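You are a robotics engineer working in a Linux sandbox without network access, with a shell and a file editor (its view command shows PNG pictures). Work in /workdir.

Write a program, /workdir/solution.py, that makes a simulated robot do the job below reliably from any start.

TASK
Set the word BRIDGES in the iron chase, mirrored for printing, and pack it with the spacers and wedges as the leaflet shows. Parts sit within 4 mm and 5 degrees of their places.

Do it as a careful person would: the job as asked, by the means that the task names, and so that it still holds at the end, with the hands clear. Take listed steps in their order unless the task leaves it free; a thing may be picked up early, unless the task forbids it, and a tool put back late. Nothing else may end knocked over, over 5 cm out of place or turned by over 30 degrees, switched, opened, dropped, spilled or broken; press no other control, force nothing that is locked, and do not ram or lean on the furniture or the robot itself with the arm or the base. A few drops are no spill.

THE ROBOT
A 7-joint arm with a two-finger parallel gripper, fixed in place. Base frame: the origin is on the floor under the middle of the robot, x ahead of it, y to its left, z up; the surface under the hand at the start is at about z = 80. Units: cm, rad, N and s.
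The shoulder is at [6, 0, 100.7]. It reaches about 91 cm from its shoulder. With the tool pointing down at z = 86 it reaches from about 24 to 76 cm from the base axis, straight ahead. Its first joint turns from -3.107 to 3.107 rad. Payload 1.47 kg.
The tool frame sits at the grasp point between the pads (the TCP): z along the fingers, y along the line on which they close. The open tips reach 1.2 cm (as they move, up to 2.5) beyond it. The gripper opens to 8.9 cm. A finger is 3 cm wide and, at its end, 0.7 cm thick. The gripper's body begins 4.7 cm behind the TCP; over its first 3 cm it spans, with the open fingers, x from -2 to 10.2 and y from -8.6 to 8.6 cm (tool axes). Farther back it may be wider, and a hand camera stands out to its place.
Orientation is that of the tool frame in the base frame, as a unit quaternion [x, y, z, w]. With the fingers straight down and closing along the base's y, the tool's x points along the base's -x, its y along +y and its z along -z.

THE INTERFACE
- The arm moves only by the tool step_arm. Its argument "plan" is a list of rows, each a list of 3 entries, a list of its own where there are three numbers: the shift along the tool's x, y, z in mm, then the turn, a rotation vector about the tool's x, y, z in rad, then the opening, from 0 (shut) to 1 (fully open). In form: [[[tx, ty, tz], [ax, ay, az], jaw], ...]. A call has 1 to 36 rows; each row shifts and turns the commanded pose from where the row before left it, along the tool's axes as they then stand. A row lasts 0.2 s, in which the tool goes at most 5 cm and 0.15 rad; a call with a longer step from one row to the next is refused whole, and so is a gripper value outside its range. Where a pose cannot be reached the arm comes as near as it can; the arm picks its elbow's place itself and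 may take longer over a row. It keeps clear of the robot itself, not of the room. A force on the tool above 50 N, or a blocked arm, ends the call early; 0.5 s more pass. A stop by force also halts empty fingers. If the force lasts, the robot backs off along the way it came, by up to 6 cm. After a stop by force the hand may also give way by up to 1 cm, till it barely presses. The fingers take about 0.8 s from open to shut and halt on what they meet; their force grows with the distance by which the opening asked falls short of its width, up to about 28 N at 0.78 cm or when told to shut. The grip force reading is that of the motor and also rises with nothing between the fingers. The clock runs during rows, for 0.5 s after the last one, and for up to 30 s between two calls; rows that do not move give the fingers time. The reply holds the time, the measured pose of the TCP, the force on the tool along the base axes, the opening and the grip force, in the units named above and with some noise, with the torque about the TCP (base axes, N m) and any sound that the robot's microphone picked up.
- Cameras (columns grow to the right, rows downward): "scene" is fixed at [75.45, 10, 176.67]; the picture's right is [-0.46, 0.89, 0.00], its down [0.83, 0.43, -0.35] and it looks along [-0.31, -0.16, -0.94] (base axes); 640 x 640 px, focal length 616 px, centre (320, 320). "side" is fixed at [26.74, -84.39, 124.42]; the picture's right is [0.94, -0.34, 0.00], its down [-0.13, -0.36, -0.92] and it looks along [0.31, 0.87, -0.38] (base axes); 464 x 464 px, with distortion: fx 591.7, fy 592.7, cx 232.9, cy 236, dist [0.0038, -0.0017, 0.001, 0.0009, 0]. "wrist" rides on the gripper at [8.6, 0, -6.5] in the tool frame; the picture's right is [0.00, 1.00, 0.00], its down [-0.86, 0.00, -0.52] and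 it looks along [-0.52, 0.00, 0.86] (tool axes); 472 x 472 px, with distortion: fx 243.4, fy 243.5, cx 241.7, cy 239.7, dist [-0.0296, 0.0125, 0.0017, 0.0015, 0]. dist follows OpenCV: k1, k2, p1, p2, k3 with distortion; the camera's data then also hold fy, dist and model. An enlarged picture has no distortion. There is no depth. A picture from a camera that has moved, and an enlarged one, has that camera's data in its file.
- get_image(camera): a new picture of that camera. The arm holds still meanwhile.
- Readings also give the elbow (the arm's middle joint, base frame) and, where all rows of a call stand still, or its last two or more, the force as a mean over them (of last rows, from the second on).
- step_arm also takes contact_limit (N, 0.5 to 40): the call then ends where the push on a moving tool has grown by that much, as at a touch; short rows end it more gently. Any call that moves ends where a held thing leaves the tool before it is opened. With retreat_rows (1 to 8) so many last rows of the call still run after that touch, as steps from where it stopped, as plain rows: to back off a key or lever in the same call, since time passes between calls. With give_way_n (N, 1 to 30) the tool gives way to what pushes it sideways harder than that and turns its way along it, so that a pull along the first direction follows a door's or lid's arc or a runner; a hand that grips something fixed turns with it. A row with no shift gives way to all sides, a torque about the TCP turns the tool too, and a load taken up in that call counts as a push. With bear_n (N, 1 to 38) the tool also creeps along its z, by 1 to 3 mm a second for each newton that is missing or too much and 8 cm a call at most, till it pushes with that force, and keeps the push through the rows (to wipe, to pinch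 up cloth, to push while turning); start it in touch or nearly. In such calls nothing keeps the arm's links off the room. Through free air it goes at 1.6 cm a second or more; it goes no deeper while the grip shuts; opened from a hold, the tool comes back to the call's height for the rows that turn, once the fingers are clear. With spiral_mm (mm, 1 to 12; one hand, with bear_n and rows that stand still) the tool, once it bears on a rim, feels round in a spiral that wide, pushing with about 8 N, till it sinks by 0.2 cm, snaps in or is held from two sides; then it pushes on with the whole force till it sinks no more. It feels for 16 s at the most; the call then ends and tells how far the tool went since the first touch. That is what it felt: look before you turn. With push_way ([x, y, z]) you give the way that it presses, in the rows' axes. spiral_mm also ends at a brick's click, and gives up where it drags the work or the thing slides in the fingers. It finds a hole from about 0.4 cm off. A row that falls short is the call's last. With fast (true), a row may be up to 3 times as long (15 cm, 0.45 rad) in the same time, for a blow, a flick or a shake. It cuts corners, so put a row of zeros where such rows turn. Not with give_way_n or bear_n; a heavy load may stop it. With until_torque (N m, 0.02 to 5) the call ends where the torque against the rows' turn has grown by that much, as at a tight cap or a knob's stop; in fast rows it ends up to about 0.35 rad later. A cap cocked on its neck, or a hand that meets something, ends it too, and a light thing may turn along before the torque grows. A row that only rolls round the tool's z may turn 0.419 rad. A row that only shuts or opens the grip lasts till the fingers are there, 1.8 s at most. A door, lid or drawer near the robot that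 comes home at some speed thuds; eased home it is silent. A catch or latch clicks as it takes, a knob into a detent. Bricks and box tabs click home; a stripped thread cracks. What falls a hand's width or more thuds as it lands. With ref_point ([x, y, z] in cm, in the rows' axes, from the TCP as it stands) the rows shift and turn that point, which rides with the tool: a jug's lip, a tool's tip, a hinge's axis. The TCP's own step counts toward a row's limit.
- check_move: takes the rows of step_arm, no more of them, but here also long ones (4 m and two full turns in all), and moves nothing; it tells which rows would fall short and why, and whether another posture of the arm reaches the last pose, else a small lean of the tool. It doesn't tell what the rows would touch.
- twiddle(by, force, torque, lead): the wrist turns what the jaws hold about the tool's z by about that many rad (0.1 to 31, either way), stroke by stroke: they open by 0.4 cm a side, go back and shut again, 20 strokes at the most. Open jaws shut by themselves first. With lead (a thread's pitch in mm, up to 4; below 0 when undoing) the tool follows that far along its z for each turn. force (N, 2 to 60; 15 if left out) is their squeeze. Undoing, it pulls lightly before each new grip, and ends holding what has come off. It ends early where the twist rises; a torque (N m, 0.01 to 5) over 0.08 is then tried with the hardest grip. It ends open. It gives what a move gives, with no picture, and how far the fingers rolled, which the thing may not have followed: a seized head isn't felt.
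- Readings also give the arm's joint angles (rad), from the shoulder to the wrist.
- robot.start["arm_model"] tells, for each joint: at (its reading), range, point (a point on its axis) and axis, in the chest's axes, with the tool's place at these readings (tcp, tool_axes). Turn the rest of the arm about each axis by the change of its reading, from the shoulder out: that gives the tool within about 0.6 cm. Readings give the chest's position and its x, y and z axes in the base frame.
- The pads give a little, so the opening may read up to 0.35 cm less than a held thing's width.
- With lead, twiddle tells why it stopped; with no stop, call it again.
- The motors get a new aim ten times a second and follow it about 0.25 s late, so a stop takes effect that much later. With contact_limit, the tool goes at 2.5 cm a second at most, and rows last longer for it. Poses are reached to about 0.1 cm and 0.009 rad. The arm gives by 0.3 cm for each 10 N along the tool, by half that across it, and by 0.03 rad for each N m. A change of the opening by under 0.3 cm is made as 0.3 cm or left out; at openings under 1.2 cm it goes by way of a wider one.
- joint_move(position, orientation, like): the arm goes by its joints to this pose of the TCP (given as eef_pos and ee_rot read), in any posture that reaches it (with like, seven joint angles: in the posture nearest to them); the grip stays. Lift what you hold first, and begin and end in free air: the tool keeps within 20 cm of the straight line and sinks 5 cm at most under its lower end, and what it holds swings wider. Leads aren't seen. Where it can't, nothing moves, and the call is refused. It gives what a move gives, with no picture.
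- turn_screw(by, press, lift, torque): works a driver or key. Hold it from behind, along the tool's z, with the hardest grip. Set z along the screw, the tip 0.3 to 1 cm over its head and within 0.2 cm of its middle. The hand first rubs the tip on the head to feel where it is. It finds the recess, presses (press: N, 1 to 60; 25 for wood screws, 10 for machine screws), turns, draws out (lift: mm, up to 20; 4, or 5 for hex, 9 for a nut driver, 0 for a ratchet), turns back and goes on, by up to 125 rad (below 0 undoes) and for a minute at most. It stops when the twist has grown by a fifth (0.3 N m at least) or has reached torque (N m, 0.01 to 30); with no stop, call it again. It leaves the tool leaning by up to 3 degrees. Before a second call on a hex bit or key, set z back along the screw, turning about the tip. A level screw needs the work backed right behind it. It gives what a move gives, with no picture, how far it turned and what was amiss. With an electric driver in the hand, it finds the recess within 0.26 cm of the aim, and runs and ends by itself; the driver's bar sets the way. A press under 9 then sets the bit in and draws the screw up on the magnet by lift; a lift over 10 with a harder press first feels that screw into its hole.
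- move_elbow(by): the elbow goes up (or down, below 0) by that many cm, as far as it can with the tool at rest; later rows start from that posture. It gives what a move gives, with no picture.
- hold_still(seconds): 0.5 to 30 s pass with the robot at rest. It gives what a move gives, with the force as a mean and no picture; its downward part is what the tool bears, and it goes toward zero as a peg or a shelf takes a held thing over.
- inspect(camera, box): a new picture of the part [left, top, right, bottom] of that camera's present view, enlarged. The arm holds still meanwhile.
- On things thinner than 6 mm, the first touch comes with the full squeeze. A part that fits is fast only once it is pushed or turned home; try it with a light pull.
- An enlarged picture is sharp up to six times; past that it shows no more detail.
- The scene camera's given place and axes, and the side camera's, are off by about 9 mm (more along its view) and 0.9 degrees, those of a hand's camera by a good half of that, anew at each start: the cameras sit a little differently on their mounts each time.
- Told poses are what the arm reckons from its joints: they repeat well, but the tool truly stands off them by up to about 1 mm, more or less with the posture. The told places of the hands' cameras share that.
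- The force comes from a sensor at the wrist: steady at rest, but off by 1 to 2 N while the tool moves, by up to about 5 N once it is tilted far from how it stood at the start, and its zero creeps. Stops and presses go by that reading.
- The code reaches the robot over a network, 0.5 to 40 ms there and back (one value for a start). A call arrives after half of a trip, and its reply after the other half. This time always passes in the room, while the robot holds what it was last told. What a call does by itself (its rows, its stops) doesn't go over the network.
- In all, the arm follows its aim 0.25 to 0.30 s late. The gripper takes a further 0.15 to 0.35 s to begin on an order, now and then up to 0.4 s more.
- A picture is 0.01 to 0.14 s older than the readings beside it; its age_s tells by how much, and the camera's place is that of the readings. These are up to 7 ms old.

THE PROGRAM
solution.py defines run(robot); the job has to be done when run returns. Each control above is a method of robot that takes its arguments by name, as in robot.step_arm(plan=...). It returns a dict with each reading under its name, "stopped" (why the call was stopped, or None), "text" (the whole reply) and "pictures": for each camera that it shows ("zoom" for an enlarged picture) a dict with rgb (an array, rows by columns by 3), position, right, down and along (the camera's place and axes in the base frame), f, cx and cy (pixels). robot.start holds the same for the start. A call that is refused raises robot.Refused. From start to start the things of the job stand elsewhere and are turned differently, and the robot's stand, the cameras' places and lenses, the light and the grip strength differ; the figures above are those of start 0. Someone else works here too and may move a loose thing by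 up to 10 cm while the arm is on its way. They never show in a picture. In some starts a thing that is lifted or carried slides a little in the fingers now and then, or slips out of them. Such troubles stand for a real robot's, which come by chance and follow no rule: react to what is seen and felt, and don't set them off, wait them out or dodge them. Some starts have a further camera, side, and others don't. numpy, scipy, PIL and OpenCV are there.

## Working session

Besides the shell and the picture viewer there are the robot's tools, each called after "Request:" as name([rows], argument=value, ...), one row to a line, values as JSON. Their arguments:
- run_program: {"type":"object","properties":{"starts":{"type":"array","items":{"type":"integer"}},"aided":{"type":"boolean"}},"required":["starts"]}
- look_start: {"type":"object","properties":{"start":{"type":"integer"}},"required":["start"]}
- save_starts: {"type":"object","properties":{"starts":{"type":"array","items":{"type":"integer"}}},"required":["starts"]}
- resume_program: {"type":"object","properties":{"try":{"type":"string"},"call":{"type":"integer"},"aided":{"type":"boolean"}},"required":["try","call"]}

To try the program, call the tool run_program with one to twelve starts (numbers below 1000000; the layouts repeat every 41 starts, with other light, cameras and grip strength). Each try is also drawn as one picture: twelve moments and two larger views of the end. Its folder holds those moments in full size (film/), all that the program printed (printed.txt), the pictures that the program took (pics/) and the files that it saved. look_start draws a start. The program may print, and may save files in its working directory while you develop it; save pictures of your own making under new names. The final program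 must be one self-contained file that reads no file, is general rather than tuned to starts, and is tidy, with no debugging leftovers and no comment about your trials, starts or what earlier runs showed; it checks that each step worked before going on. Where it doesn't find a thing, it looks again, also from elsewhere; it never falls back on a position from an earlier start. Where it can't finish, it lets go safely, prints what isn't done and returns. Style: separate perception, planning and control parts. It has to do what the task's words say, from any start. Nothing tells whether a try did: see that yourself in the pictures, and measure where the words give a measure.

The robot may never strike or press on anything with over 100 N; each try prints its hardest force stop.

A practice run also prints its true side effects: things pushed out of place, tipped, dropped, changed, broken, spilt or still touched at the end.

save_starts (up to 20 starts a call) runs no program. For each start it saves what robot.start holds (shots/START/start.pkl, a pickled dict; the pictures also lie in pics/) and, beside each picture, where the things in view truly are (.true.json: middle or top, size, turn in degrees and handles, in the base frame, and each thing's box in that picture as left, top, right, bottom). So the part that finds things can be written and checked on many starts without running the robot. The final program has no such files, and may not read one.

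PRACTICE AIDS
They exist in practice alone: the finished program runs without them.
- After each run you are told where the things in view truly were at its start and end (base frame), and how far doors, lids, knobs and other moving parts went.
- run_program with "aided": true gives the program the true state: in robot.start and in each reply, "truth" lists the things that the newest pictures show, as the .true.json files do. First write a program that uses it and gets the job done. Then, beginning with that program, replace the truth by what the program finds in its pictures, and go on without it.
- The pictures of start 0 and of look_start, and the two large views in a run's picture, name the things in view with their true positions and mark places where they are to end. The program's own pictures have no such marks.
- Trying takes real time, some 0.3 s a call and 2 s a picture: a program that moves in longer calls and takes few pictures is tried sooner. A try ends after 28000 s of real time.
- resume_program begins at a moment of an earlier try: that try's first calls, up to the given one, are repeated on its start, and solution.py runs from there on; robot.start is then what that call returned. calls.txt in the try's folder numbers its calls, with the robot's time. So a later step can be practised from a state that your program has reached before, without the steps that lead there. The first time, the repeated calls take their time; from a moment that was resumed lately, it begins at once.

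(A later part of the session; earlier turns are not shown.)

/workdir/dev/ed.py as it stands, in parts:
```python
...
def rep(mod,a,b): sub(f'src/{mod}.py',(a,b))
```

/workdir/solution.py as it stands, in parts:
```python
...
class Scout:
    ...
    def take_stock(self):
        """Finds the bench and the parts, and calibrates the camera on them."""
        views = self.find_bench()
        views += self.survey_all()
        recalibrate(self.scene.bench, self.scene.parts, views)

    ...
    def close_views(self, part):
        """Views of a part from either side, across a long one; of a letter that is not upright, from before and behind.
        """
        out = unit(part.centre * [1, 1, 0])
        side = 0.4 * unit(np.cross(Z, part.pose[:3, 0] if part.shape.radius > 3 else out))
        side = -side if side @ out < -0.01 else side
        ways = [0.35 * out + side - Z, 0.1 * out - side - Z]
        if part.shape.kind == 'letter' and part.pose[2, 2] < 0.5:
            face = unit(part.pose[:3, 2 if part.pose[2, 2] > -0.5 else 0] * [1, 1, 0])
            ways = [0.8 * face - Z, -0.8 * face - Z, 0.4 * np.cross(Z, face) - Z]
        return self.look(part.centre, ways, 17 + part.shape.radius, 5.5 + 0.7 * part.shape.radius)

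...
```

```bash
cd /workdir && cat src/planning.py
```

```text
from detect import *
# ======================================================================================
# Planning: the places in the chase
# ======================================================================================

JOINT = 0.02    # the gap that is aimed at between neighbours in the chase


@dataclass(eq=False)
class Slot:
    """A part's place in the chase and its way in, both in the chase's frame (x to the right, y away)."""
    name: str
    shape: Shape
    place: np.ndarray
    entry: tuple = (0, 0)       # where it is lowered, from its place
    dip: float = 0.5            # how far over the floor its lowest edge is while it slides
    slide: tuple = (0, 0, 0)    # the way in which it slides up to its neighbour
    overrun: float = 0.1        # how far beyond its place it may slide in feeling for that
    tilt: float = 0.0           # how far its leading end hangs down till then
    drop: float = 0.0           # how far over the floor it is let go

    def error(self, part, chase):
        """How a part is shifted and turned from its place."""
        variants = [part, part.turned()] if part.shape.symmetric else [part]
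        turns = [rotvec_of((inverse(chase.pose) @ v.pose)[:3, :3] @ self.place[:3, :3].T) for v in variants]
        return carry(inverse(chase.pose), part.centre) - self.shape.centre(self.place), min(turns, key=np.linalg.norm)

    def is_filled_by(self, part, chase):
        """Whether a part is seen to sit well within the 4 mm and 5 degrees that are allowed, with both ends down."""
        shift, turn = self.error(part, chase)
        slope = abs(np.cross(turn, self.place[:3, 0])[2]) * self.shape.size[0]
        return part.match > LIKELY and np.linalg.norm(shift) < 0.29 and np.linalg.norm(turn) < 0.065 and slope < 0.6

    def is_near(self, part, chase):
        """Whether pushing, or pressing a wedge, will bring a part into its place."""
        shift, turn = self.error(part, chase)
        if self.shape.kind == 'wedge':
            return (np.abs(shift) < [0.27, 0.3, 0.8]).all() and np.linalg.norm(turn) < 0.15
        return (shift > [-1.3, -2.6, -0.3]).all() and (shift < 0.3).all() and (np.abs(turn) < [0.08, 0.08, 0.3]).all()

    def on_way_in(self, height, offset):
        """The part's pose at the entry, with its lowest edge at a height over the floor."""
        end = self.place[:3, 3] + np.array(self.slide) * self.shape.size[0] / 2
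        tilted = turned_about(self.place, end, np.cross(Z, self.slide) * self.tilt)
        return shifted(tilted, [*np.add(self.entry, offset), height])

    def allows(self, planned, hold):
        """Whether a hold is still close enough to the planned one to set the part with it."""
        change = inverse(planned) @ hold
        sideways = 1.5 if self.shape is LONG_SPACER else 0.5 if self.shape.kind == 'wedge' else 0.25
        turn = np.linalg.norm(rotvec_of(change[:3, :3]))
        return abs(change[0, 3]) < sideways and -0.5 < change[2, 3] < 0.2 and turn < 0.1


def layout():
    """The slots in the leaflet's order.  The word runs from right to left, as its print is its mirror image."""
    right, far = np.array(CHASE_ROOM) / 2
    spacer, wedge = LONG_SPACER.size[1], LONG_WEDGE.size[1]
    row = far - spacer - LETTER_LENGTH / 2 - 2 * JOINT
    near = row - (LETTER_LENGTH + spacer) / 2 - JOINT
    beside = {'entry': (-0.6, -1.2), 'slide': X}
    endwise = {'dip': 0.45, 'slide': X, 'overrun': 0.3, 'tilt': 0.05}

    def place(x, y, yaw=0.0):
        return make_pose((x, y, CHASE_FLOOR), spin(Z * yaw))

    slots = [Slot('far spacer', LONG_SPACER, place(0, far - spacer / 2 - JOINT), entry=(-0.5, -1.8), **endwise)]
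    edge = right
    for letter in LETTERS:
        edge -= JOINT + letter.size[0]
        slots.append(Slot(letter.name, letter, place(edge + letter.size[0] / 2, row), **beside))
    return slots + [
        Slot('short spacer', SHORT_SPACER, place(edge - JOINT - spacer / 2, row, np.pi / 2), **beside),
        Slot('near spacer', LONG_SPACER, place(0, near), entry=(-0.5, -1.3), drop=0.45, **endwise),
        Slot('long wedge', LONG_WEDGE, place(0, wedge / 2 - far + 3 * JOINT)),
        Slot('short wedge', SHORT_WEDGE, place(wedge / 2 - right + 4 * JOINT, row, np.pi / 2),
             entry=(0, 0.45), dip=1.25, slide=-Y, overrun=0.15, tilt=0.2)]


def assign(slots, scene):
    """For each slot the nearest part of its shape that no earlier slot has taken, upright if there is one; or None."""
    free, chosen, chase = list(scene.parts), {}, scene.bench.chase
    for slot in slots:
        chosen[slot] = min((part for part in free if part.shape is slot.shape), default=None,
                           key=lambda part: (part.pose[2, 2] < 0.5, np.linalg.norm(slot.error(part, chase)[0])))
        free = [part for part in free if part is not chosen[slot]]
    return chosen


def later_parts(slot, slots, scene):
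    """The known parts for the slots after a slot, in their order."""
    parts = assign(slots, scene)
    return [parts[later] for later in slots[slots.index(slot) + 1:] if parts[later]]


# ======================================================================================
# Planning: reach, routes and viewpoints
# ======================================================================================

SHOULDER = np.array([6.0, 0.0, 100.7])
WRIST_BACK, WRIST_ASIDE = 24.7, 7.6     # where the wrist bends: behind the TCP, and off the tool's axis
LONGEST_REACH = 61.0                    # from the shoulder to the wrist
WIDEST_HEADING = 2.6                    # from the way out from the robot


def stretch(tools):
    """How far the arm has to stretch for tool poses, less what it can."""
    fingers = tools[..., :3, 2]
    arm = tools[..., :3, 3] - WRIST_BACK * fingers - SHOULDER
    along = (arm * fingers).sum(-1)
    return np.hypot(along, np.linalg.norm(arm - along[..., None] * fingers, axis=-1) - WRIST_ASIDE) - LONGEST_REACH


def strain(tools):
    """The stretch, but infinite where the wrist cannot roll so far."""
    fingers, side, place = tools[..., :3, 2], tools[..., :3, 0], tools[..., :3, 3]
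    level = side[..., :2] + fingers[..., :2] * (side[..., 2] / (1 - fingers[..., 2] + 1e-9))[..., None]
    roll = wrap(np.arctan2(level[..., 1], level[..., 0]) - np.arctan2(place[..., 1], place[..., 0]))
    return np.where(np.abs(roll) < WIDEST_HEADING, stretch(tools), np.inf)


def lean_of(tools):
    """How far the fingers are from pointing straight down."""
    return np.arccos(np.clip(-tools[..., 2, 2], -1, 1))


def routes(start, goal, body, obstacles, level):
    """Free ways between two stances, shortest first.  On a long way the body keeps over a level."""
    def via(stance, height, back):
        rise = max(height - body.placed(pose_of(stance)).lowest(), 0)
        return stance + np.r_[-np.clip(stance[0] - 38, 0, back), 0, rise, 0, 0, 0]

    def margin(stance):
        return min(body.clearances(pose_of(stance), obstacles, 1.0)[0] - 0.05, 0.8)

    def free(a, b, least):
        tools = np.array([pose_of(s) for s in between(a, b, 1.2, 0.08)])
        return stretch(tools).max() < farthest and body.clearances(tools, obstacles, 1.0).min() > least

    first, last, farthest = margin(start), margin(goal), max(stretch(pose_of(start)), 1.2) + 0.3
    if np.linalg.norm((goal - start) * [1, 1, 0, 10, 10, 10]) < 6 and free(start, goal, min(first, last)):
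        yield [goal]
    for rise, back in sorted(itertools.product((0, 2.5, 6, 12, 20, 27), (0, 6, 13, 22)), key=sum):
        a, b = via(start, level + rise, back), via(goal, level + rise, back)
        if free(start, a, first) and free(b, goal, last) and free(a, b, 0.75):
            yield [a, b, goal]


def viewpoints(point, way, distance, headings, mount, now, body, obstacles, blockers):
    """Stances from which the camera sees a point along about a way, the best first.

    For the sake of reach and room, the line of sight may give outwards and the camera may stand farther off.
    """
    outward, tools, costs = unit([*point[:2], 0]), [], []
    gives, extras, angles = (0, 0.1, 0.2, 0.35, 0.55, 0.8), (0, 2, 5, 10, 16), (0.25, 0.42)
    for give, extra, heading, angle in itertools.product(gives, extras, headings, angles):
        ray, upright = unit(unit(way) + give * outward), pointing(heading)
        axes = swing(upright @ [-np.sin(angle), 0, np.cos(angle)], ray) @ upright
        tools.append(make_pose(point - (distance + extra) * ray - axes @ mount[:3, 3], axes))
        costs.append(6 * give + 0.15 * extra + 0.4 * abs(heading - now[3]) + lean_of(tools[-1]) + 3 * angle)
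    tools, costs = np.array(tools), np.array(costs)
    usable = (strain(tools) < 0) & (np.hypot(*tools[:, :2, 3].T) > 28) & (lean_of(tools) < 0.9)
    for tool in tools[usable][np.argsort(costs[usable])]:
        eye = carry(tool, mount[:3, 3])
        if body.clearances(tool, obstacles, 2)[0] > 1.5 and not blockers.hide(eye, point[None])[0]:
            yield stance_of(tool)


# ======================================================================================
# Planning: grips, and spots to put a part down
# ======================================================================================

ROLL = 1.02     # how far the hand rolls a lying spacer; from 0.89 on, it sinks upright by itself


@dataclass
class Grip:
    """A way to pinch a part."""
    frame: np.ndarray       # the pose in which the part is taken to be, from where it lies
    hold: np.ndarray        # the tool's pose in that frame
    width: float            # of the part between the pads
    opening: float          # of the fingers on their way to it
    merit: float = 0.0


def best_first(grips):
    return sorted(grips, key=lambda grip: -grip.merit)


def workable(part, pose, holds, width, merits, scene, skew=0.0):
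    """Those of the holds, all of one width, that the hand can take on a part that is taken to be at a pose."""
    tools = pose @ holds
    keep = (strain(tools) < 0) & (lean_of(tools) < 1.1)
    holds, tools, merits = holds[keep], tools[keep], merits[keep]
    frame, obstacles, grips = inverse(part.pose) @ pose, scene.obstacles(part) + part.boxes, []
    above = tools + make_pose(1.5 * way_out(tools)) - np.eye(4)
    pinching = finger_boxes(width).clearances(tools, scene.obstacles(part), 0.45)
    body = (palm_boxes(width + 1.2 + 3 * skew) + wrist_boxes()).clearances(tools, obstacles, 1.5)
    for play in (0.6, 0.3):
        opening = width + 2 * play + 3 * skew
        room = np.min([pinching, *(finger_boxes(opening).clearances(t, obstacles, 0.45) for t in (tools, above))], 0)
        total = merits + 5 * np.minimum(room, play) + body - lean_of(tools) - 0.3 * np.maximum(strain(tools) + 3, 0)
        grips += [Grip(frame, holds[i], width, opening, total[i]) for i in np.flatnonzero((room > 0.1) & (body > 0.4))]
    return grips


def setting_grips(part, slot, scene):
    """Grips with which a part goes straight into its slot, the best first.

    The fingertips stay over the chase's wall.  Beside a neighbour, the part juts out of the fingers towards it.
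    """
    turn, shape = slot.place[:3, :3].T, part.shape
    across, along = np.abs(turn.T @ np.ptp(np.reshape(shape.handle, (3, 2)), axis=1))[:2]
    if shape.kind == 'wedge':
        options = [(Y, along, 0, 2.6)] + [(X, across, 0, 2.6)] * (shape is SHORT_WEDGE)
    elif shape is LONG_SPACER:
        options = [(Y, along, offset, 0.9) for offset in (0, -2, 2, -4, 4)]
    else:
        options = [(Y, along, across / 2 - 0.25 - FINGER_HALF_WIDTH, 1.15 if shape.kind == 'letter' else 1.08)]
    grips = []
    for (closing, width, offset, height), sign in itertools.product(options, (1, -1)):
        hold = hold_at(turn @ [offset, 0, height], sign * turn @ closing, -Z, width)
        tool = scene.bench.chase.pose @ slot.place @ hold
        room = (palm_boxes(width + 0.5) + wrist_boxes()).clearances(tool, scene.obstacles(part), 1)[0]
        if room > 0.5 and strain(tool) < 0:
            for pose in [part.pose, part.turned().pose][:1 + shape.symmetric]:
                roll = abs(stance_of(pose @ hold)[3] - stance_of(tool)[3])
                merit = room - 0.25 * abs(offset) - 0.1 * roll
                grips += workable(part, pose, hold[None], width, np.array([merit]), scene)
    return best_first(grips)


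def pinches(part, axis, sink):
    """Holds across one axis of a part's handle, and their merits, which grow with the area that the pads cover."""
    span = np.reshape(part.shape.handle, (3, 2))
    middle, sizes, closing = span.mean(1), np.ptp(span, axis=1), np.eye(3)[axis]
    face = grid(*[0 if i == axis else np.arange(0.05, size, 0.1) - size / 2 for i, size in enumerate(sizes)])
    offsets = np.arange(-3, 4) * max(0.4, (sizes.max() / 2 - 3) / 3)
    leans = spin(closing * np.radians(np.arange(0, 360, 7.5))[:, None]) @ (Y if axis == 2 else -Z)
    holds, merits = [], []
    for fingers, offset in itertools.product(leans[leans @ part.pose[2, :3] < -0.45], offsets):
        side = np.cross(closing, fingers)
        covered = (face @ fingers)[np.abs(face @ side - offset) < FINGER_HALF_WIDTH]
        for depth in covered.min() + np.arange(0.25, 2.3, 0.25) if len(covered) else ():
            area = 0.01 * (covered < depth).sum()
            if area > 0.25:
                tip = middle + offset * side + (depth + sink) * fingers
                holds += [hold_at(tip, sign * closing, fingers, sizes[axis]) for sign in (1, -1)]
                scant = area < 0.5 or depth - covered.min() < 0.4
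                merits += [1.5 * np.log(min(area, 2.5)) - 0.25 * abs(offset) - 30 * scant] * 2
    return np.reshape(holds, (-1, 4, 4)), np.array(merits)


def loose_grips(part, scene, skew=np.zeros(3)):
    """All grips on a part where it lies: across any pair of faces, leaning along the pads by any angle.

    With a skew (a rotation vector) the pads are not parallel to the faces.
    """
    pose, grips = turned_about(part.pose, part.centre, skew), []
    widths = np.ptp(np.reshape(part.shape.handle, (3, 2)), axis=1)
    for axis, width in enumerate(widths[:3 if part.shape.kind == 'spacer' else 2]):
        if width <= WIDEST_GAP - 2 and abs(part.pose[2, axis]) <= 0.75:
            holds, merits = pinches(part, axis, width / 2 * abs(pose[2, axis] - part.pose[2, axis]))
            clear = finger_boxes(width + 0.1).clearances(holds, part.shape.boxes, 0.1) > 0
            grips += workable(part, pose, holds[clear], width, merits[clear], scene, np.linalg.norm(skew))
    return best_first(grips)


def attitudes_for(part):
    """The attitudes in which to put a part down, each with its worth: upright, on a side, or as it lies."""
    up = part.pose[2, :3]
    resting = np.eye(3)[np.argmax(np.abs(up))] * np.sign(up[np.argmax(np.abs(up))])
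    ups = [(Z, 20)] + [(-Z, 20)] * (part.shape.kind == 'spacer')
    if resting[2] < -0.5:
        ups += [(way, 10) for way in (X, -X, Y, -Y)]
    elif resting[2] < 0.5:
        ups.append((resting, 0))
    return [(swing(way, Z) if way[2] > -0.5 else spin(X * np.pi), worth) for way, worth in ups]


def grounded(shape, attitude):
    """The pose in which a shape in an attitude stands over the origin."""
    pose = make_pose(rotation=attitude)
    return shifted(pose, -Z * shape.boxes.placed(pose).lowest() - shape.centre(pose) * [1, 1, 0])


def landing_poses(part, closing):
    """Poses over the origin in which a part may be let go, some slanting about the pads' axis, and their worths."""
    shape, poses, worths = part.shape, [], []
    steepest = 0.18 if min(shape.size[:2]) < 0.6 * shape.size[2] else 0.31
    for (attitude, worth), slant in itertools.product(attitudes_for(part), (0, 0.09, -0.09, 0.17, -0.17, 0.3, -0.3)):
        if abs(slant) < steepest and (shape.radius < 3 or not slant or abs(closing[0]) > 0.9):
            poses.append(grounded(shape, attitude @ spin(slant * closing)))
            worths.append(worth - 6 * abs(slant))
    return np.array(poses), np.array(worths)


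def landings(part, grips):
    """Grips, each with a pose over the origin in which it can let the part go on a level top, the best first."""
    found, cache = [], {}
    for grip in grips:
        key = (*np.round(grip.hold[:3, 1], 2), grip.opening)
        if key not in cache:
            hand = finger_boxes(grip.width) + finger_boxes(grip.opening), palm_boxes(grip.opening) + wrist_boxes()
            cache[key] = *landing_poses(part, grip.hold[:3, 1]), [boxes.corners().reshape(-1, 3) for boxes in hand]
        poses, worths, corners = cache[key]
        tools = poses @ grip.hold
        fingers, body = ((points @ tools[:, 2, :3].T).min(0) + tools[:, 2, 3] for points in corners)
        totals = grip.merit + worths + 5 * np.minimum(fingers, 0.4) + np.minimum(body, 1.2) - lean_of(tools)
        usable = (fingers > 0.12) & (body > 0.4) & (lean_of(tools) < 1.15)
        found += [(totals[i], grip, poses[i]) for i in np.flatnonzero(usable)]
    return [(grip, pose) for _, grip, pose in sorted(found, key=lambda row: -row[0])]


def borne_poses(shape, grip, landing, board):
    """Poses like the landing, wholly on the board or on the table just before it; and which are on the board.

    Where the fingers reach lower than the part, its held end juts out over the board's edge instead.
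    """
    spots = np.concatenate([grid(np.arange(-30, 31, 2.5), np.arange(-7, 8, 2), BOARD.size[2]),
                            grid(np.arange(-28, 29, 4), -14.5, 0)])
    turns = spin(Z * np.arange(12)[:, None] * np.pi / 6)
    poses = (board.pose @ make_pose(spots[:, None], turns) @ landing).reshape(-1, 4, 4)
    corners = shape.boxes.placed(inverse(board.pose) @ poses).corners().reshape(len(poses), -1, 3)
    on_board, edges = corners[..., 2].min(1) > BOARD.size[2] / 2, np.array(BOARD.size[:2]) / 2
    if finger_boxes(grip.opening).placed(landing @ grip.hold).lowest() < 0:
        borne = on_board & (np.abs((inverse(board.pose) @ poses @ grip.hold)[:, :2, 3]) > edges + 1).any(1)
    else:
        within = (np.abs(corners[..., :2]) < edges - 0.3).all(axis=(1, 2))
        borne = np.where(on_board, within, corners[..., 1].min(1) > -17.5)
    return poses[borne], on_board[borne]


def free_spots(part, grip, landing, scene):
    """Poses like the landing with room round them for the part and the hand, and in easy reach; the best first."""
    poses, on_board = borne_poses(part.shape, grip, landing, scene.bench.board)
    tools, upright = poses @ grip.hold, make_pose(poses[:, :3, 3] + 3.5 * Z, pointing(0))
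    keep = (strain(tools) < -1) & (strain(upright) < -3)
    poses, tools, on_board = poses[keep], tools[keep], on_board[keep]
    corners = part.shape.boxes.placed(landing).corners().reshape(-1, 3)
    footprint = Boxes.spanning(np.c_[corners.min(0), corners.max(0)])
    neighbours = boxes_of(scene.others(part) + [scene.bench.chase]) + scene.clutter + scene.bench.leaflet.boxes.grown(4)
    room = footprint.clearances(poses @ inverse(landing) @ make_pose(0.01 * Z), neighbours, 4.0)
    wrists = tools[:, :3, 3] - WRIST_BACK * tools[:, :3, 2]
    costs = (0.03 * np.linalg.norm(poses[:, :2, 3] - part.centre[:2], axis=1) - room + 1.5 * ~on_board
             + 0.1 * np.abs(np.hypot(*wrists[:, :2].T) - 52) + 0.2 * np.abs(np.arctan2(tools[:, 1, 0], tools[:, 0, 0])))
    hand, obstacles = hand_boxes(grip.opening), scene.obstacles(part)
    fingers = np.arange(len(hand)) < len(finger_boxes(0))
    for i in [i for i in np.argsort(costs) if room[i] > 1.6][:300]:
        littered = not on_board[i] and (part.shape.boxes.placed(poses[i]).distances(scene.litter) < 2).sum() > 20
        if not littered and (hand.placed(tools[i]).gaps(obstacles, 1) > np.where(fingers, 0.1, 0.35)).all():
            yield poses[i]


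def has_spot(part, grip, landing, scene):
    return next(free_spots(part, grip, landing, scene), None) is not None


def staging_grips(part, scene):
    """Grips with which a part can be put down on a free spot, upright if possible, the best first.

    A small part that the hand cannot take squarely may be taken askew: leaning outwards, or turned.
    """
    outwards = unit(np.cross(part.centre, Z))
    skews = [lean * outwards + turn * Z for lean in (0, 0.14, 0.27, 0.4) for turn in (0, 0.25, -0.25)]
    skews.sort(key=np.linalg.norm)
    for skew in skews if part.shape.radius < 3 else skews[:1]:
        tried = []
        for grip, landing in landings(part, loose_grips(part, scene, skew)):
            tool = landing @ grip.hold
            if len(tried) < 25 and not any(np.allclose(tool[:3, :3], other, atol=0.05) for other in tried):
                tried.append(tool[:3, :3])
                if has_spot(part, grip, landing, scene):
                    yield grip


def rolling_grips(part, scene):
    """Grips near the ends of a long spacer that lies on its side, with which it can be rolled up, the best first."""
    if part.shape is not LONG_SPACER or abs(part.pose[2, 1]) < 0.9:
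        return
    up, width = Y * np.sign(part.pose[2, 1]), LONG_SPACER.size[2]
    offsets, signs = grid([-7.5, -6, 6, 7.5], [1, -1], 0).T[:2]
    holds = [hold_at(offset * X + width / 2 * Z, sign * Z, -up, width) for offset, sign in zip(offsets, signs)]
    for grip in best_first(workable(part, part.pose, np.array(holds), width, -0.1 * np.abs(offsets), scene)):
        if any(has_spot(part, grip, landing, scene) for landing in rolled_landings(part)):
            yield grip


def rolled_landings(part):
    """Poses over the origin in which a spacer that lay on its side stands on one edge, rolled either way."""
    flat = swing(Y * np.sign(part.pose[2, 1]), Z)
    return [grounded(part.shape, spin(X * roll) @ flat) for roll in (ROLL, -ROLL)]


def squared(tool, planned):
    """A tool pose moved to where it is wanted, with the planned fingers' direction."""
    return make_pose(tool[:3, 3], swing(tool[:3, 2], planned[:3, 2]) @ tool[:3, :3])


def pinched(part, tool, grip):
    """A part's pose once the pads have squared and centred it."""
    pose = part.pose @ grip.frame
    handle = carry(pose, np.reshape(part.shape.handle, (3, 2)).mean(1))
    pose = turned_about(pose, handle, rotvec_of(swing(pose[:3, :3] @ grip.hold[:3, 1], tool[:3, 1])))
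    return shifted(pose, tool[:3, 1] * (tool[:3, 1] @ (tool[:3, 3] - handle)))


def settled(part):
    """A part's pose once it has sunk onto its nearest face, about its lowest corner."""
    corners, axis = part.boxes.corners().reshape(-1, 3), np.argmax(np.abs(part.pose[2, :3]))
    turn = rotvec_of(swing(part.pose[:3, axis] * np.sign(part.pose[2, axis]), Z))
    return righted(Thing(part.shape, turned_about(part.pose, corners[np.argmin(corners[:, 2])], turn))).pose


# ======================================================================================
# Planning: making room, and pushing with the fingertips
# ======================================================================================


def hindrances(part, loose, scene):
    """Those of the loose parts that keep the hand from a part, or the part from being slid free; nearest first."""
    def frees(gone):
        cleared = replace(scene, parts=[other for other in scene.parts if other not in gone])
        return loose_grips(part, cleared) or (drag_plan(part, cleared) and not drag_plan(part, scene))

    gaps = {other: other.boxes.gaps(part.boxes, 7).min() for other in loose if other is not part}
    near = sorted((other for other in gaps if gaps[other] < 7), key=gaps.get)
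    return [other for other in near if frees([other])] or (near if near and frees(near) else [])


def drag_plan(part, scene):
    """A pose of the shut fingers on a part's top, and the shift that slides it furthest into the open; or None."""
    obstacles = scene.obstacles(part)
    beside = obstacles[obstacles.tops() > part.boxes.lowest() + 0.4]
    angles = np.arange(16) * np.pi / 8
    shifts = np.concatenate([np.c_[np.cos(angles), np.sin(angles), 0 * angles] * length for length in (0.7, 1.5, 3)])
    steps = part.pose + make_pose(np.linspace(0, 1, 5)[:, None, None] * shifts) - np.eye(4)
    rooms = part.shape.boxes.clearances(steps, beside, 3).reshape(5, -1)
    middle = Boxes.spanning(np.clip(part.shape.handle, -2.5, 4))
    gains = middle.clearances(steps[-1], beside, 3) - middle.clearances(part.pose, beside, 3)
    merits = np.where((rooms.min(0) > min(rooms[0, 0], 0.2) - 0.1) & (gains > 0.3), gains, -np.inf)
    merits -= 0.05 * np.linalg.norm(part.centre + shifts - scene.bench.board.centre, axis=1)
    top, across = np.r_[part.centre[:2], part.boxes.tops().max()], unit(np.cross(Z, part.pose[:3, 0] + 1e-3 * Y))
    offsets = grid([0, -1, 1, -2.5, 2.5], [0, -0.5, 0.5], 0) * [min(part.shape.radius / 3, 1), 1, 0]
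    for offset, sign in itertools.product(offsets, (1, -1)):
        tool = hold_at(top + offset[0] * np.cross(across, Z) + offset[1] * across, sign * across, -Z, 0)
        if np.isfinite(merits.max()) and strain(tool) < 0 and hand_boxes(0).clearances(tool, obstacles, 1)[0] > 0.1:
            return tool, shifts[np.argmax(merits)]
    return None


def fingertip_poses(point, chase):
    """The two poses of the shut fingers, tips at a point, in which their flat backs face the chase's long sides."""
    return [hold_at(point, sign * chase.pose[:3, 1], -Z, 0) for sign in (1, -1)]


def push_plan(part, slot, scene):
    """How the shut fingertips push a part up to its place, first away from the robot, then to the right.

    Returns their first spot, the way, the distance to the part and the distance from there; None if they don't fit.
    """
    chase = scene.bench.chase
    shift = slot.error(part, chase)[0]
    way = X if shift[1] > -0.15 and shift[0] < -0.15 and part.shape is not LONG_SPACER else Y
    corners = part.shape.boxes.placed(inverse(chase.pose) @ part.pose).corners().reshape(-1, 3)
    middle = corners.mean(0)
    face = middle + way * ((corners - middle) @ way).min()
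    low = part.shape is LONG_SPACER and face[1] > 0
    height = CHASE_FLOOR + (0.4 if low else 1.2)
    thickness = FINGER_HALF_WIDTH if way is X else 1.3 if low or part.shape.kind == 'letter' else 0.8
    run_up, distance = 0.5, (slot.shape.boxes.placed(slot.place).corners() @ way).min() - face @ way
    for aside in (0, 0.5, 1.05, -0.5, -1.05):
        spots = face * [1, 1, 0] + height * Z + aside * np.cross(Z, way) - thickness * way
        spots = carry(chase.pose, spots + np.outer([-run_up, distance - 0.35], way))
        tools = np.array([fingertip_poses(spot, chase)[0] for spot in spots])
        if finger_boxes(0).clearances(tools, scene.obstacles(part), 1).min() > 0.05:
            return spots[0], chase.pose[:3, :3] @ way, run_up, distance
    return None
```

```bash
cd /workdir && python3 - <<'E'
import sys; sys.path.insert(0,'dev')
from ed import *
rep('control','''        """Views of a part from either side, across a long one; of a letter that is not upright, from before and behind.
        """''','''        """Views of a part from either side, across a long one; of a fallen letter, from before and behind."""''')
rep('control','''Finds the bench and the parts, and calibrates the camera on them.''','''Finds the bench and the parts, and calibrates the camera and the joints on them.''')
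E
cat src/parts.py; python3 build.py; awk 'length>120' solution.py; grep -n -i "truth\|open(\|pickle\|start [0-9]\|run [0-9]\|trial\b\|debug\|TODO" solution.py; python3 -m pyflakes solution.py 2>&1 | head; python3 -m pycodestyle --max-line-length=120 solution.py 2>&1 | head
```

```text
from hand import *
# ======================================================================================
# Models: the parts and the bench
# ======================================================================================

WOOD, BARE, INK, RED, BRASS, STEEL, GREEN = range(7)    # colours; BARE is the wood right beside a glyph's ink


@dataclass
class Marks:
    """Sample points on a thing.  An edge mark has a direction, a face mark a colour."""
    points: np.ndarray
    ways: np.ndarray
    normals: np.ndarray     # two for each mark; it shows where either is turned to the eye
    colours: np.ndarray     # -1 on edges
    weights: np.ndarray

    def __add__(self, other):
        return Marks(*[np.concatenate(pair) for pair in zip(vars(self).values(), vars(other).values())])

    def __getitem__(self, which):
        return Marks(*[column[which] for column in vars(self).values()])

    def placed(self, pose):
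        turn = pose[:3, :3].T
        return Marks(carry(pose, self.points), self.ways @ turn, self.normals @ turn, self.colours, self.weights)


def joined(pieces):
    return sum(pieces[1:], pieces[0])


def edge_marks(a, b, normals, spacing=0.14, weight=1.0):
    """Marks along a straight edge, short of its corners."""
    a, b = np.array(a, float), np.array(b, float)
    length = np.linalg.norm(b - a)
    count = int(np.clip(length / spacing, 1, 44))
    along = 0.5 + (1 - min(0.24 / length, 0.5)) * ((np.arange(count) + 0.5) / count - 0.5)
    return Marks(a + along[:, None] * (b - a), np.tile(unit(b - a), (count, 1)),
                 np.broadcast_to(np.array(normals, float), (count, 2, 3)), np.full(count, -1),
                 np.full(count, weight * np.sqrt(length / count * spacing)))


def face_marks(points, normal, colour, weight):
    """Marks of one colour on a face, which share a weight."""
    count = len(points)
    normals = np.broadcast_to(np.array(normal, float), (count, 2, 3))
    return Marks(np.array(points, float), np.zeros((count, 3)), normals, np.full(count, colour),
                 np.full(count, weight / count))


def block_marks(span, colour, skip=()):
    """Edges and faces of an axis-parallel block, without the faces whose normals are in skip."""
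    span = np.reshape(span, (3, 2)).astype(float)
    pieces = []
    for (i, j), (si, sj) in itertools.product(((0, 1), (0, 2), (1, 2)), itertools.product((0, 1), repeat=2)):
        ends = span.T.copy()
        ends[:, i], ends[:, j] = span[i, si], span[j, sj]
        pieces.append(edge_marks(*ends, [np.eye(3)[i] * (2 * si - 1), np.eye(3)[j] * (2 * sj - 1)]))
    for i, side in itertools.product(range(3), (0, 1)):
        normal = np.eye(3)[i] * (2 * side - 1)
        if not any(normal @ other > 0.5 for other in skip):
            axes = [np.linspace(lo + 0.3, hi - 0.3, int(np.clip((hi - lo) / 0.6, 2, 14))) for lo, hi in span]
            axes[i] = span[i, side]
            pieces.append(face_marks(grid(*axes), normal, colour, 0.5 * np.delete(np.ptp(span, axis=1), i).sum()))
    return joined(pieces)


def border_marks(half_x, half_y, z, facing):
    """A level rectangle's edges; facing gives, from a side's outward normal, the normal that makes it show."""
    corners = [np.array([sx * half_x, sy * half_y, z]) for sx, sy in ((1, -1), (1, 1), (-1, 1), (-1, -1))]
    return joined([edge_marks(a, b, facing(unit(np.cross(b - a, Z))))
                   for a, b in zip(corners, corners[1:] + corners[:1])])


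@dataclass(eq=False)
class Shape:
    """A rigid thing in its own frame: z up from the middle of its foot, x along it or across a letter."""
    name: str
    kind: str
    size: tuple
    boxes: Boxes                # what the hand has to keep clear of
    solid: Boxes                # what blocks the view
    marks: Marks
    handle: tuple = ()          # the span of the block that the fingers may pinch
    symmetric: bool = True      # the same after half a turn about z

    @property
    def radius(self):
        return np.hypot(*self.size[:2]) / 2

    def centre(self, pose):
        return carry(pose, Z * self.size[2] / 2)


# The mirrored glyphs as strokes with rounded corners, and the widths of their blocks.
GLYPHS = {
    'B': (2.6, [[(.87, -1.8), (.87, 1.8)], [(1.14, 1.53), (-.77, 1.53), (-.77, .09), (1.14, .09)],
                [(1.14, .09), (-.87, .09), (-.87, -1.53), (1.14, -1.53)]]),
    'R': (2.7, [[(.92, -1.8), (.92, 1.8)], [(1.19, 1.53), (-.82, 1.53), (-.82, -.09), (1.19, -.09)],
                [(.07, 0), (-.95, -1.66)]]),
    'I': (1.3, [[(0, -1.8), (0, 1.8)]]),
    'D': (2.8, [[(.97, -1.8), (.97, 1.8)], [(1.24, 1.53), (-.97, 1.53), (-.97, -1.53), (1.24, -1.53)]]),
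    'G': (2.9, [[(-1.09, .92), (-.8, 1.53), (1.02, 1.53), (1.02, -1.53), (-1.02, -1.53), (-1.02, .11)],
                [(-1.29, -.15), (.16, -.15)]]),
    'E': (2.2, [[(.68, -1.8), (.68, 1.8)], [(.95, 1.53), (-.95, 1.53)], [(.95, .06), (-.68, .06)],
                [(.95, -1.53), (-.95, -1.53)]]),
    'S': (2.4, [[(-.84, .92), (-.55, 1.53), (.77, 1.53), (.77, 0), (-.77, 0), (-.77, -1.53), (.55, -1.53),
                 (.84, -.92)]])}
LETTER_LENGTH, LETTER_HEIGHT, LETTER_SHOULDER = 4.0, 2.3, 2.0


def glyph_mask(strokes):
    """A glyph drawn at 100 pixels a cm about the middle of a 500 pixel square; rows go along y."""
    mask = np.zeros((500, 500), np.uint8)
    for stroke in map(np.array, strokes):
        line = [stroke[0]]
        for a, b, c in zip(stroke, stroke[1:], stroke[2:]):
            p, q = (b + (end - b) * min(0.5, 0.65 / np.linalg.norm(end - b)) for end in (a, c))
            line += [(1 - t) ** 2 * p + 2 * t * (1 - t) * b + t * t * q for t in np.linspace(0.01, 0.99, 9)]
        line = np.array(line + [stroke[-1]])
        ways = unit(np.diff(line, axis=0))
        across = unit(np.r_[ways[:1], ways[:-1] + ways[1:], ways[-1:]])[:, ::-1] * [0.265, -0.265]
        outline = np.r_[line + across, (line - across)[::-1]]
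        cv2.fillPoly(mask, [np.round((outline * 100 + 250) * 16).astype(np.int32)], 1, shift=4)
    return mask


def letter_shape(letter):
    """A wooden block with a raised, inked glyph."""
    width, strokes = GLYPHS[letter]
    mask = glyph_mask(strokes)
    body = (-width / 2, width / 2, -LETTER_LENGTH / 2, LETTER_LENGTH / 2, 0, LETTER_SHOULDER)
    pieces = [block_marks(body, WOOD, skip=[Z])]
    for contour in cv2.findContours(mask, cv2.RETR_LIST, cv2.CHAIN_APPROX_NONE)[0]:
        line = np.c_[(contour[:, 0] - 250) / 100, np.full(len(contour), LETTER_HEIGHT)]
        ahead, behind = unit(np.roll(line, -8, 0) - line), unit(line - np.roll(line, 8, 0))
        keep = np.flatnonzero((ahead * behind).sum(1) > 0.85)[::13]
        pieces.append(Marks(line[keep], unit(ahead + behind)[keep], np.tile(Z, (len(keep), 2, 1)),
                            np.full(len(keep), -1), np.full(len(keep), 0.14)))
    points = grid(np.arange(0.1 - width / 2, width / 2, 0.2), np.arange(-1.9, 2, 0.2), LETTER_HEIGHT)
    depth = ndimage.distance_transform_edt(mask) - ndimage.distance_transform_edt(1 - mask)
    depth = depth[tuple(np.round(points[:, 1::-1] * 100 + 250).astype(int).T)] / 100
    pieces += [face_marks(points[depth > 0.14], Z, INK, 8), face_marks(points[depth < -0.14], Z, BARE, 8)]
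    return Shape(f'letter {letter}', 'letter', (width, LETTER_LENGTH, LETTER_HEIGHT),
                 Boxes.spanning(body, (0.15 - width / 2, width / 2 - 0.15, -1.8, 1.8, 1, LETTER_HEIGHT)),
                 Boxes.spanning(body), joined(pieces), body, symmetric=letter in 'IS')


def spacer_shape(name, length):
    """A red-brown bar with slightly rounded edges."""
    body = (-length / 2, length / 2, -0.65, 0.65, 0, 1.6)
    boxes, marks = Boxes.spanning(body), block_marks(np.add(body, [0.012, -0.012] * 3), RED)
    return Shape(name, 'spacer', (length, 1.3, 1.6), boxes, boxes, marks, body)


def wedge_shape(name, length):
    """A steel bar that narrows towards its foot, with a brass knob on a neck."""
    bar, foot = (-length / 2, length / 2, -0.75, 0.75, 0.9, 1.4), (-length / 2, length / 2, -0.57, 0.57, 0, 0.9)
    neck, knob = (-0.55, 0.55, -0.38, 0.38, 1.4, 2.25), (-1.3, 1.3, -0.6, 0.6, 2.25, 3.87)
    rounded_knob = (-1.24, 1.24, -0.54, 0.54, 2.31, 3.81)
    bar_marks = block_marks(bar, STEEL, skip=[X, -X, Y, -Y])
    foot_marks = block_marks(foot, STEEL, skip=[X, -X, Y, -Y, Z])
    knob_marks = block_marks(rounded_knob, BRASS)
    knob_marks.weights *= np.where(knob_marks.colours < 0, 0.6, 2)
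    marks = bar_marks[bar_marks.points[:, 2] > 1.35] + foot_marks[foot_marks.points[:, 2] < 0.05] + knob_marks
    return Shape(name, 'wedge', (length, 1.5, 3.87), Boxes.spanning(bar, foot, neck, knob),
                 Boxes.spanning(bar, foot, neck, rounded_knob), marks, knob)


CHASE_SIZE, CHASE_ROOM, CHASE_FLOOR = (22.4, 10.7, 1.3), (20.06, 8.28), 0.37


def chase_shape():
    """An iron frame round a steel floor, with a strip of the green board at either end."""
    (long, wide, high), (room_long, room_wide) = np.array(CHASE_SIZE) / [2, 2, 1], np.array(CHASE_ROOM) / 2
    boxes = Boxes.spanning((-long, long, -wide, wide, 0, CHASE_FLOOR),
                           *[(-long, long, s * room_wide, s * wide, 0, high) for s in (-1, 1)],
                           *[(s * room_long, s * long, -wide, wide, 0, high) for s in (-1, 1)])
    marks = (border_marks(room_long + 0.03, room_wide + 0.03, high - 0.02, lambda out: out)
             + border_marks(room_long, room_wide, 0.44, lambda out: -out)
             + border_marks(long, wide, high - 0.07, lambda out: -out)
             + face_marks(grid(np.linspace(-9, 9, 10), [-3, 0, 3], CHASE_FLOOR), Z, STEEL, 15)
             + face_marks(grid([-12.5, 12.5], np.linspace(-5, 5, 6), 0), Z, GREEN, 15))
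    return Shape('chase', 'chase', CHASE_SIZE, boxes, boxes, marks)


def board_shape():
    """The green board that the chase and most of the parts lie on."""
    body = Boxes.spanning((-34, 34, -9.5, 9.5, 0, 1.5))
    cover = face_marks(grid([-32, -26, -20, -14, 14, 20, 26, 32], [-8, -3, 3, 8], 1.5), Z, GREEN, 60)
    return Shape('board', 'board', (68, 19, 1.5), body, body, border_marks(33.8, 9.3, 1.5, lambda out: Z) + cover)


def leaflet_shape():
    """A sheet that slopes back along y from the middle of its lower edge, and the stand behind it."""
    slope = make_pose(0.5 * Z, spin(X * np.radians(60)))
    margins = np.r_[grid([-20.5, 20.5], np.arange(-14, 15, 2), 0), grid(np.arange(-18, 19, 3), -14.5, 0)]
    sheet = border_marks(21, 15.05, 0, lambda out: Z) + face_marks(margins, Z, STEEL, 30)
    sheet = sheet.placed(slope @ make_pose(15.05 * Y))
    solid = Boxes.spanning((-21, 21, 0, 30.1, -0.6, 0)).placed(slope)
    stand = Boxes.spanning((-21.3, 21.3, -0.3, 30.4, -1, 0.1)).placed(slope) + Boxes.spanning(
        (-21.3, 21.3, -0.5, 19.6, 0, 1.2), (-21.3, 21.3, 7, 19.6, 0, 12), (-21.3, 21.3, 13, 19.6, 0, 22))
    return Shape('leaflet', 'leaflet', (42, 19.3, 26.5), stand, solid, sheet, symmetric=False)


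LETTERS = [letter_shape(letter) for letter in 'BRIDGES']
LONG_SPACER, SHORT_SPACER = spacer_shape('long spacer', 19.9), spacer_shape('short spacer', 4.0)
LONG_WEDGE, SHORT_WEDGE = wedge_shape('long wedge', 14.0), wedge_shape('short wedge', 3.8)
PARTS = [*LETTERS, LONG_SPACER, LONG_SPACER, SHORT_SPACER, LONG_WEDGE, SHORT_WEDGE]
CHASE, BOARD, LEAFLET = chase_shape(), board_shape(), leaflet_shape()


@dataclass(eq=False)
class Thing:
    """A shape at a pose, with how well the pictures bore that out."""
    shape: Shape
    pose: np.ndarray
    match: float = 1.0
    evidence: float = 0.0

    def adopt(self, other):
        """Takes over a newer estimate."""
        vars(self).update(vars(other))

    def turned(self):
        """The thing after half a turn about its own z."""
        return Thing(self.shape, self.pose @ make_pose(rotation=spin(Z * np.pi)))

    @property
    def centre(self):
        return self.shape.centre(self.pose)

    @property
    def boxes(self):
        return self.shape.boxes.placed(self.pose)

    @property
    def solid(self):
        return self.shape.solid.placed(self.pose)


def boxes_of(things):
    return sum((thing.boxes for thing in things), Boxes())


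def solids_of(things):
    return sum((thing.solid for thing in things), Boxes())


def forme_of(chase, parts):
    """The chase and some parts in it as one rigid thing."""
    back, things = inverse(chase.pose), [chase, *parts]
    marks = joined([thing.shape.marks.placed(back @ thing.pose) for thing in things])
    return Thing(replace(CHASE, solid=solids_of(things).placed(back), marks=marks), chase.pose)
2501 lines
undefined: set()
1128:    def trial(sink, turn, reaches, spread):
1137:    best = trial(0, 0, [0.15, 0.1], (0.03, 0.05, 0.01))
1138:    sunk = [trial(sink, turn, [0.25, 0.15, 0.1], (0.06, 0.2, 0.06))
1141:    for rival, gain in ((sunk, 0.06), (trial(0, 0, [0.7, 0.5, 0.35, 0.25, 0.15, 0.1], (0.5, 0.5, 0.15)), 0.2)):
1229:    chase, mount, offsets = max(trials, key=lambda trial: trial[0].match)
python3.13: No module named pyflakes
python3.13: No module named pycodestyle
```

```bash
cd /workdir && rm -rf /tmp/src_v10 && cp -r src /tmp/src_v10 && cp solution.py /tmp/solution_v10.py && md5sum solution.py
```

```text
87097f427624d946809570ebae292c33  solution.py
```

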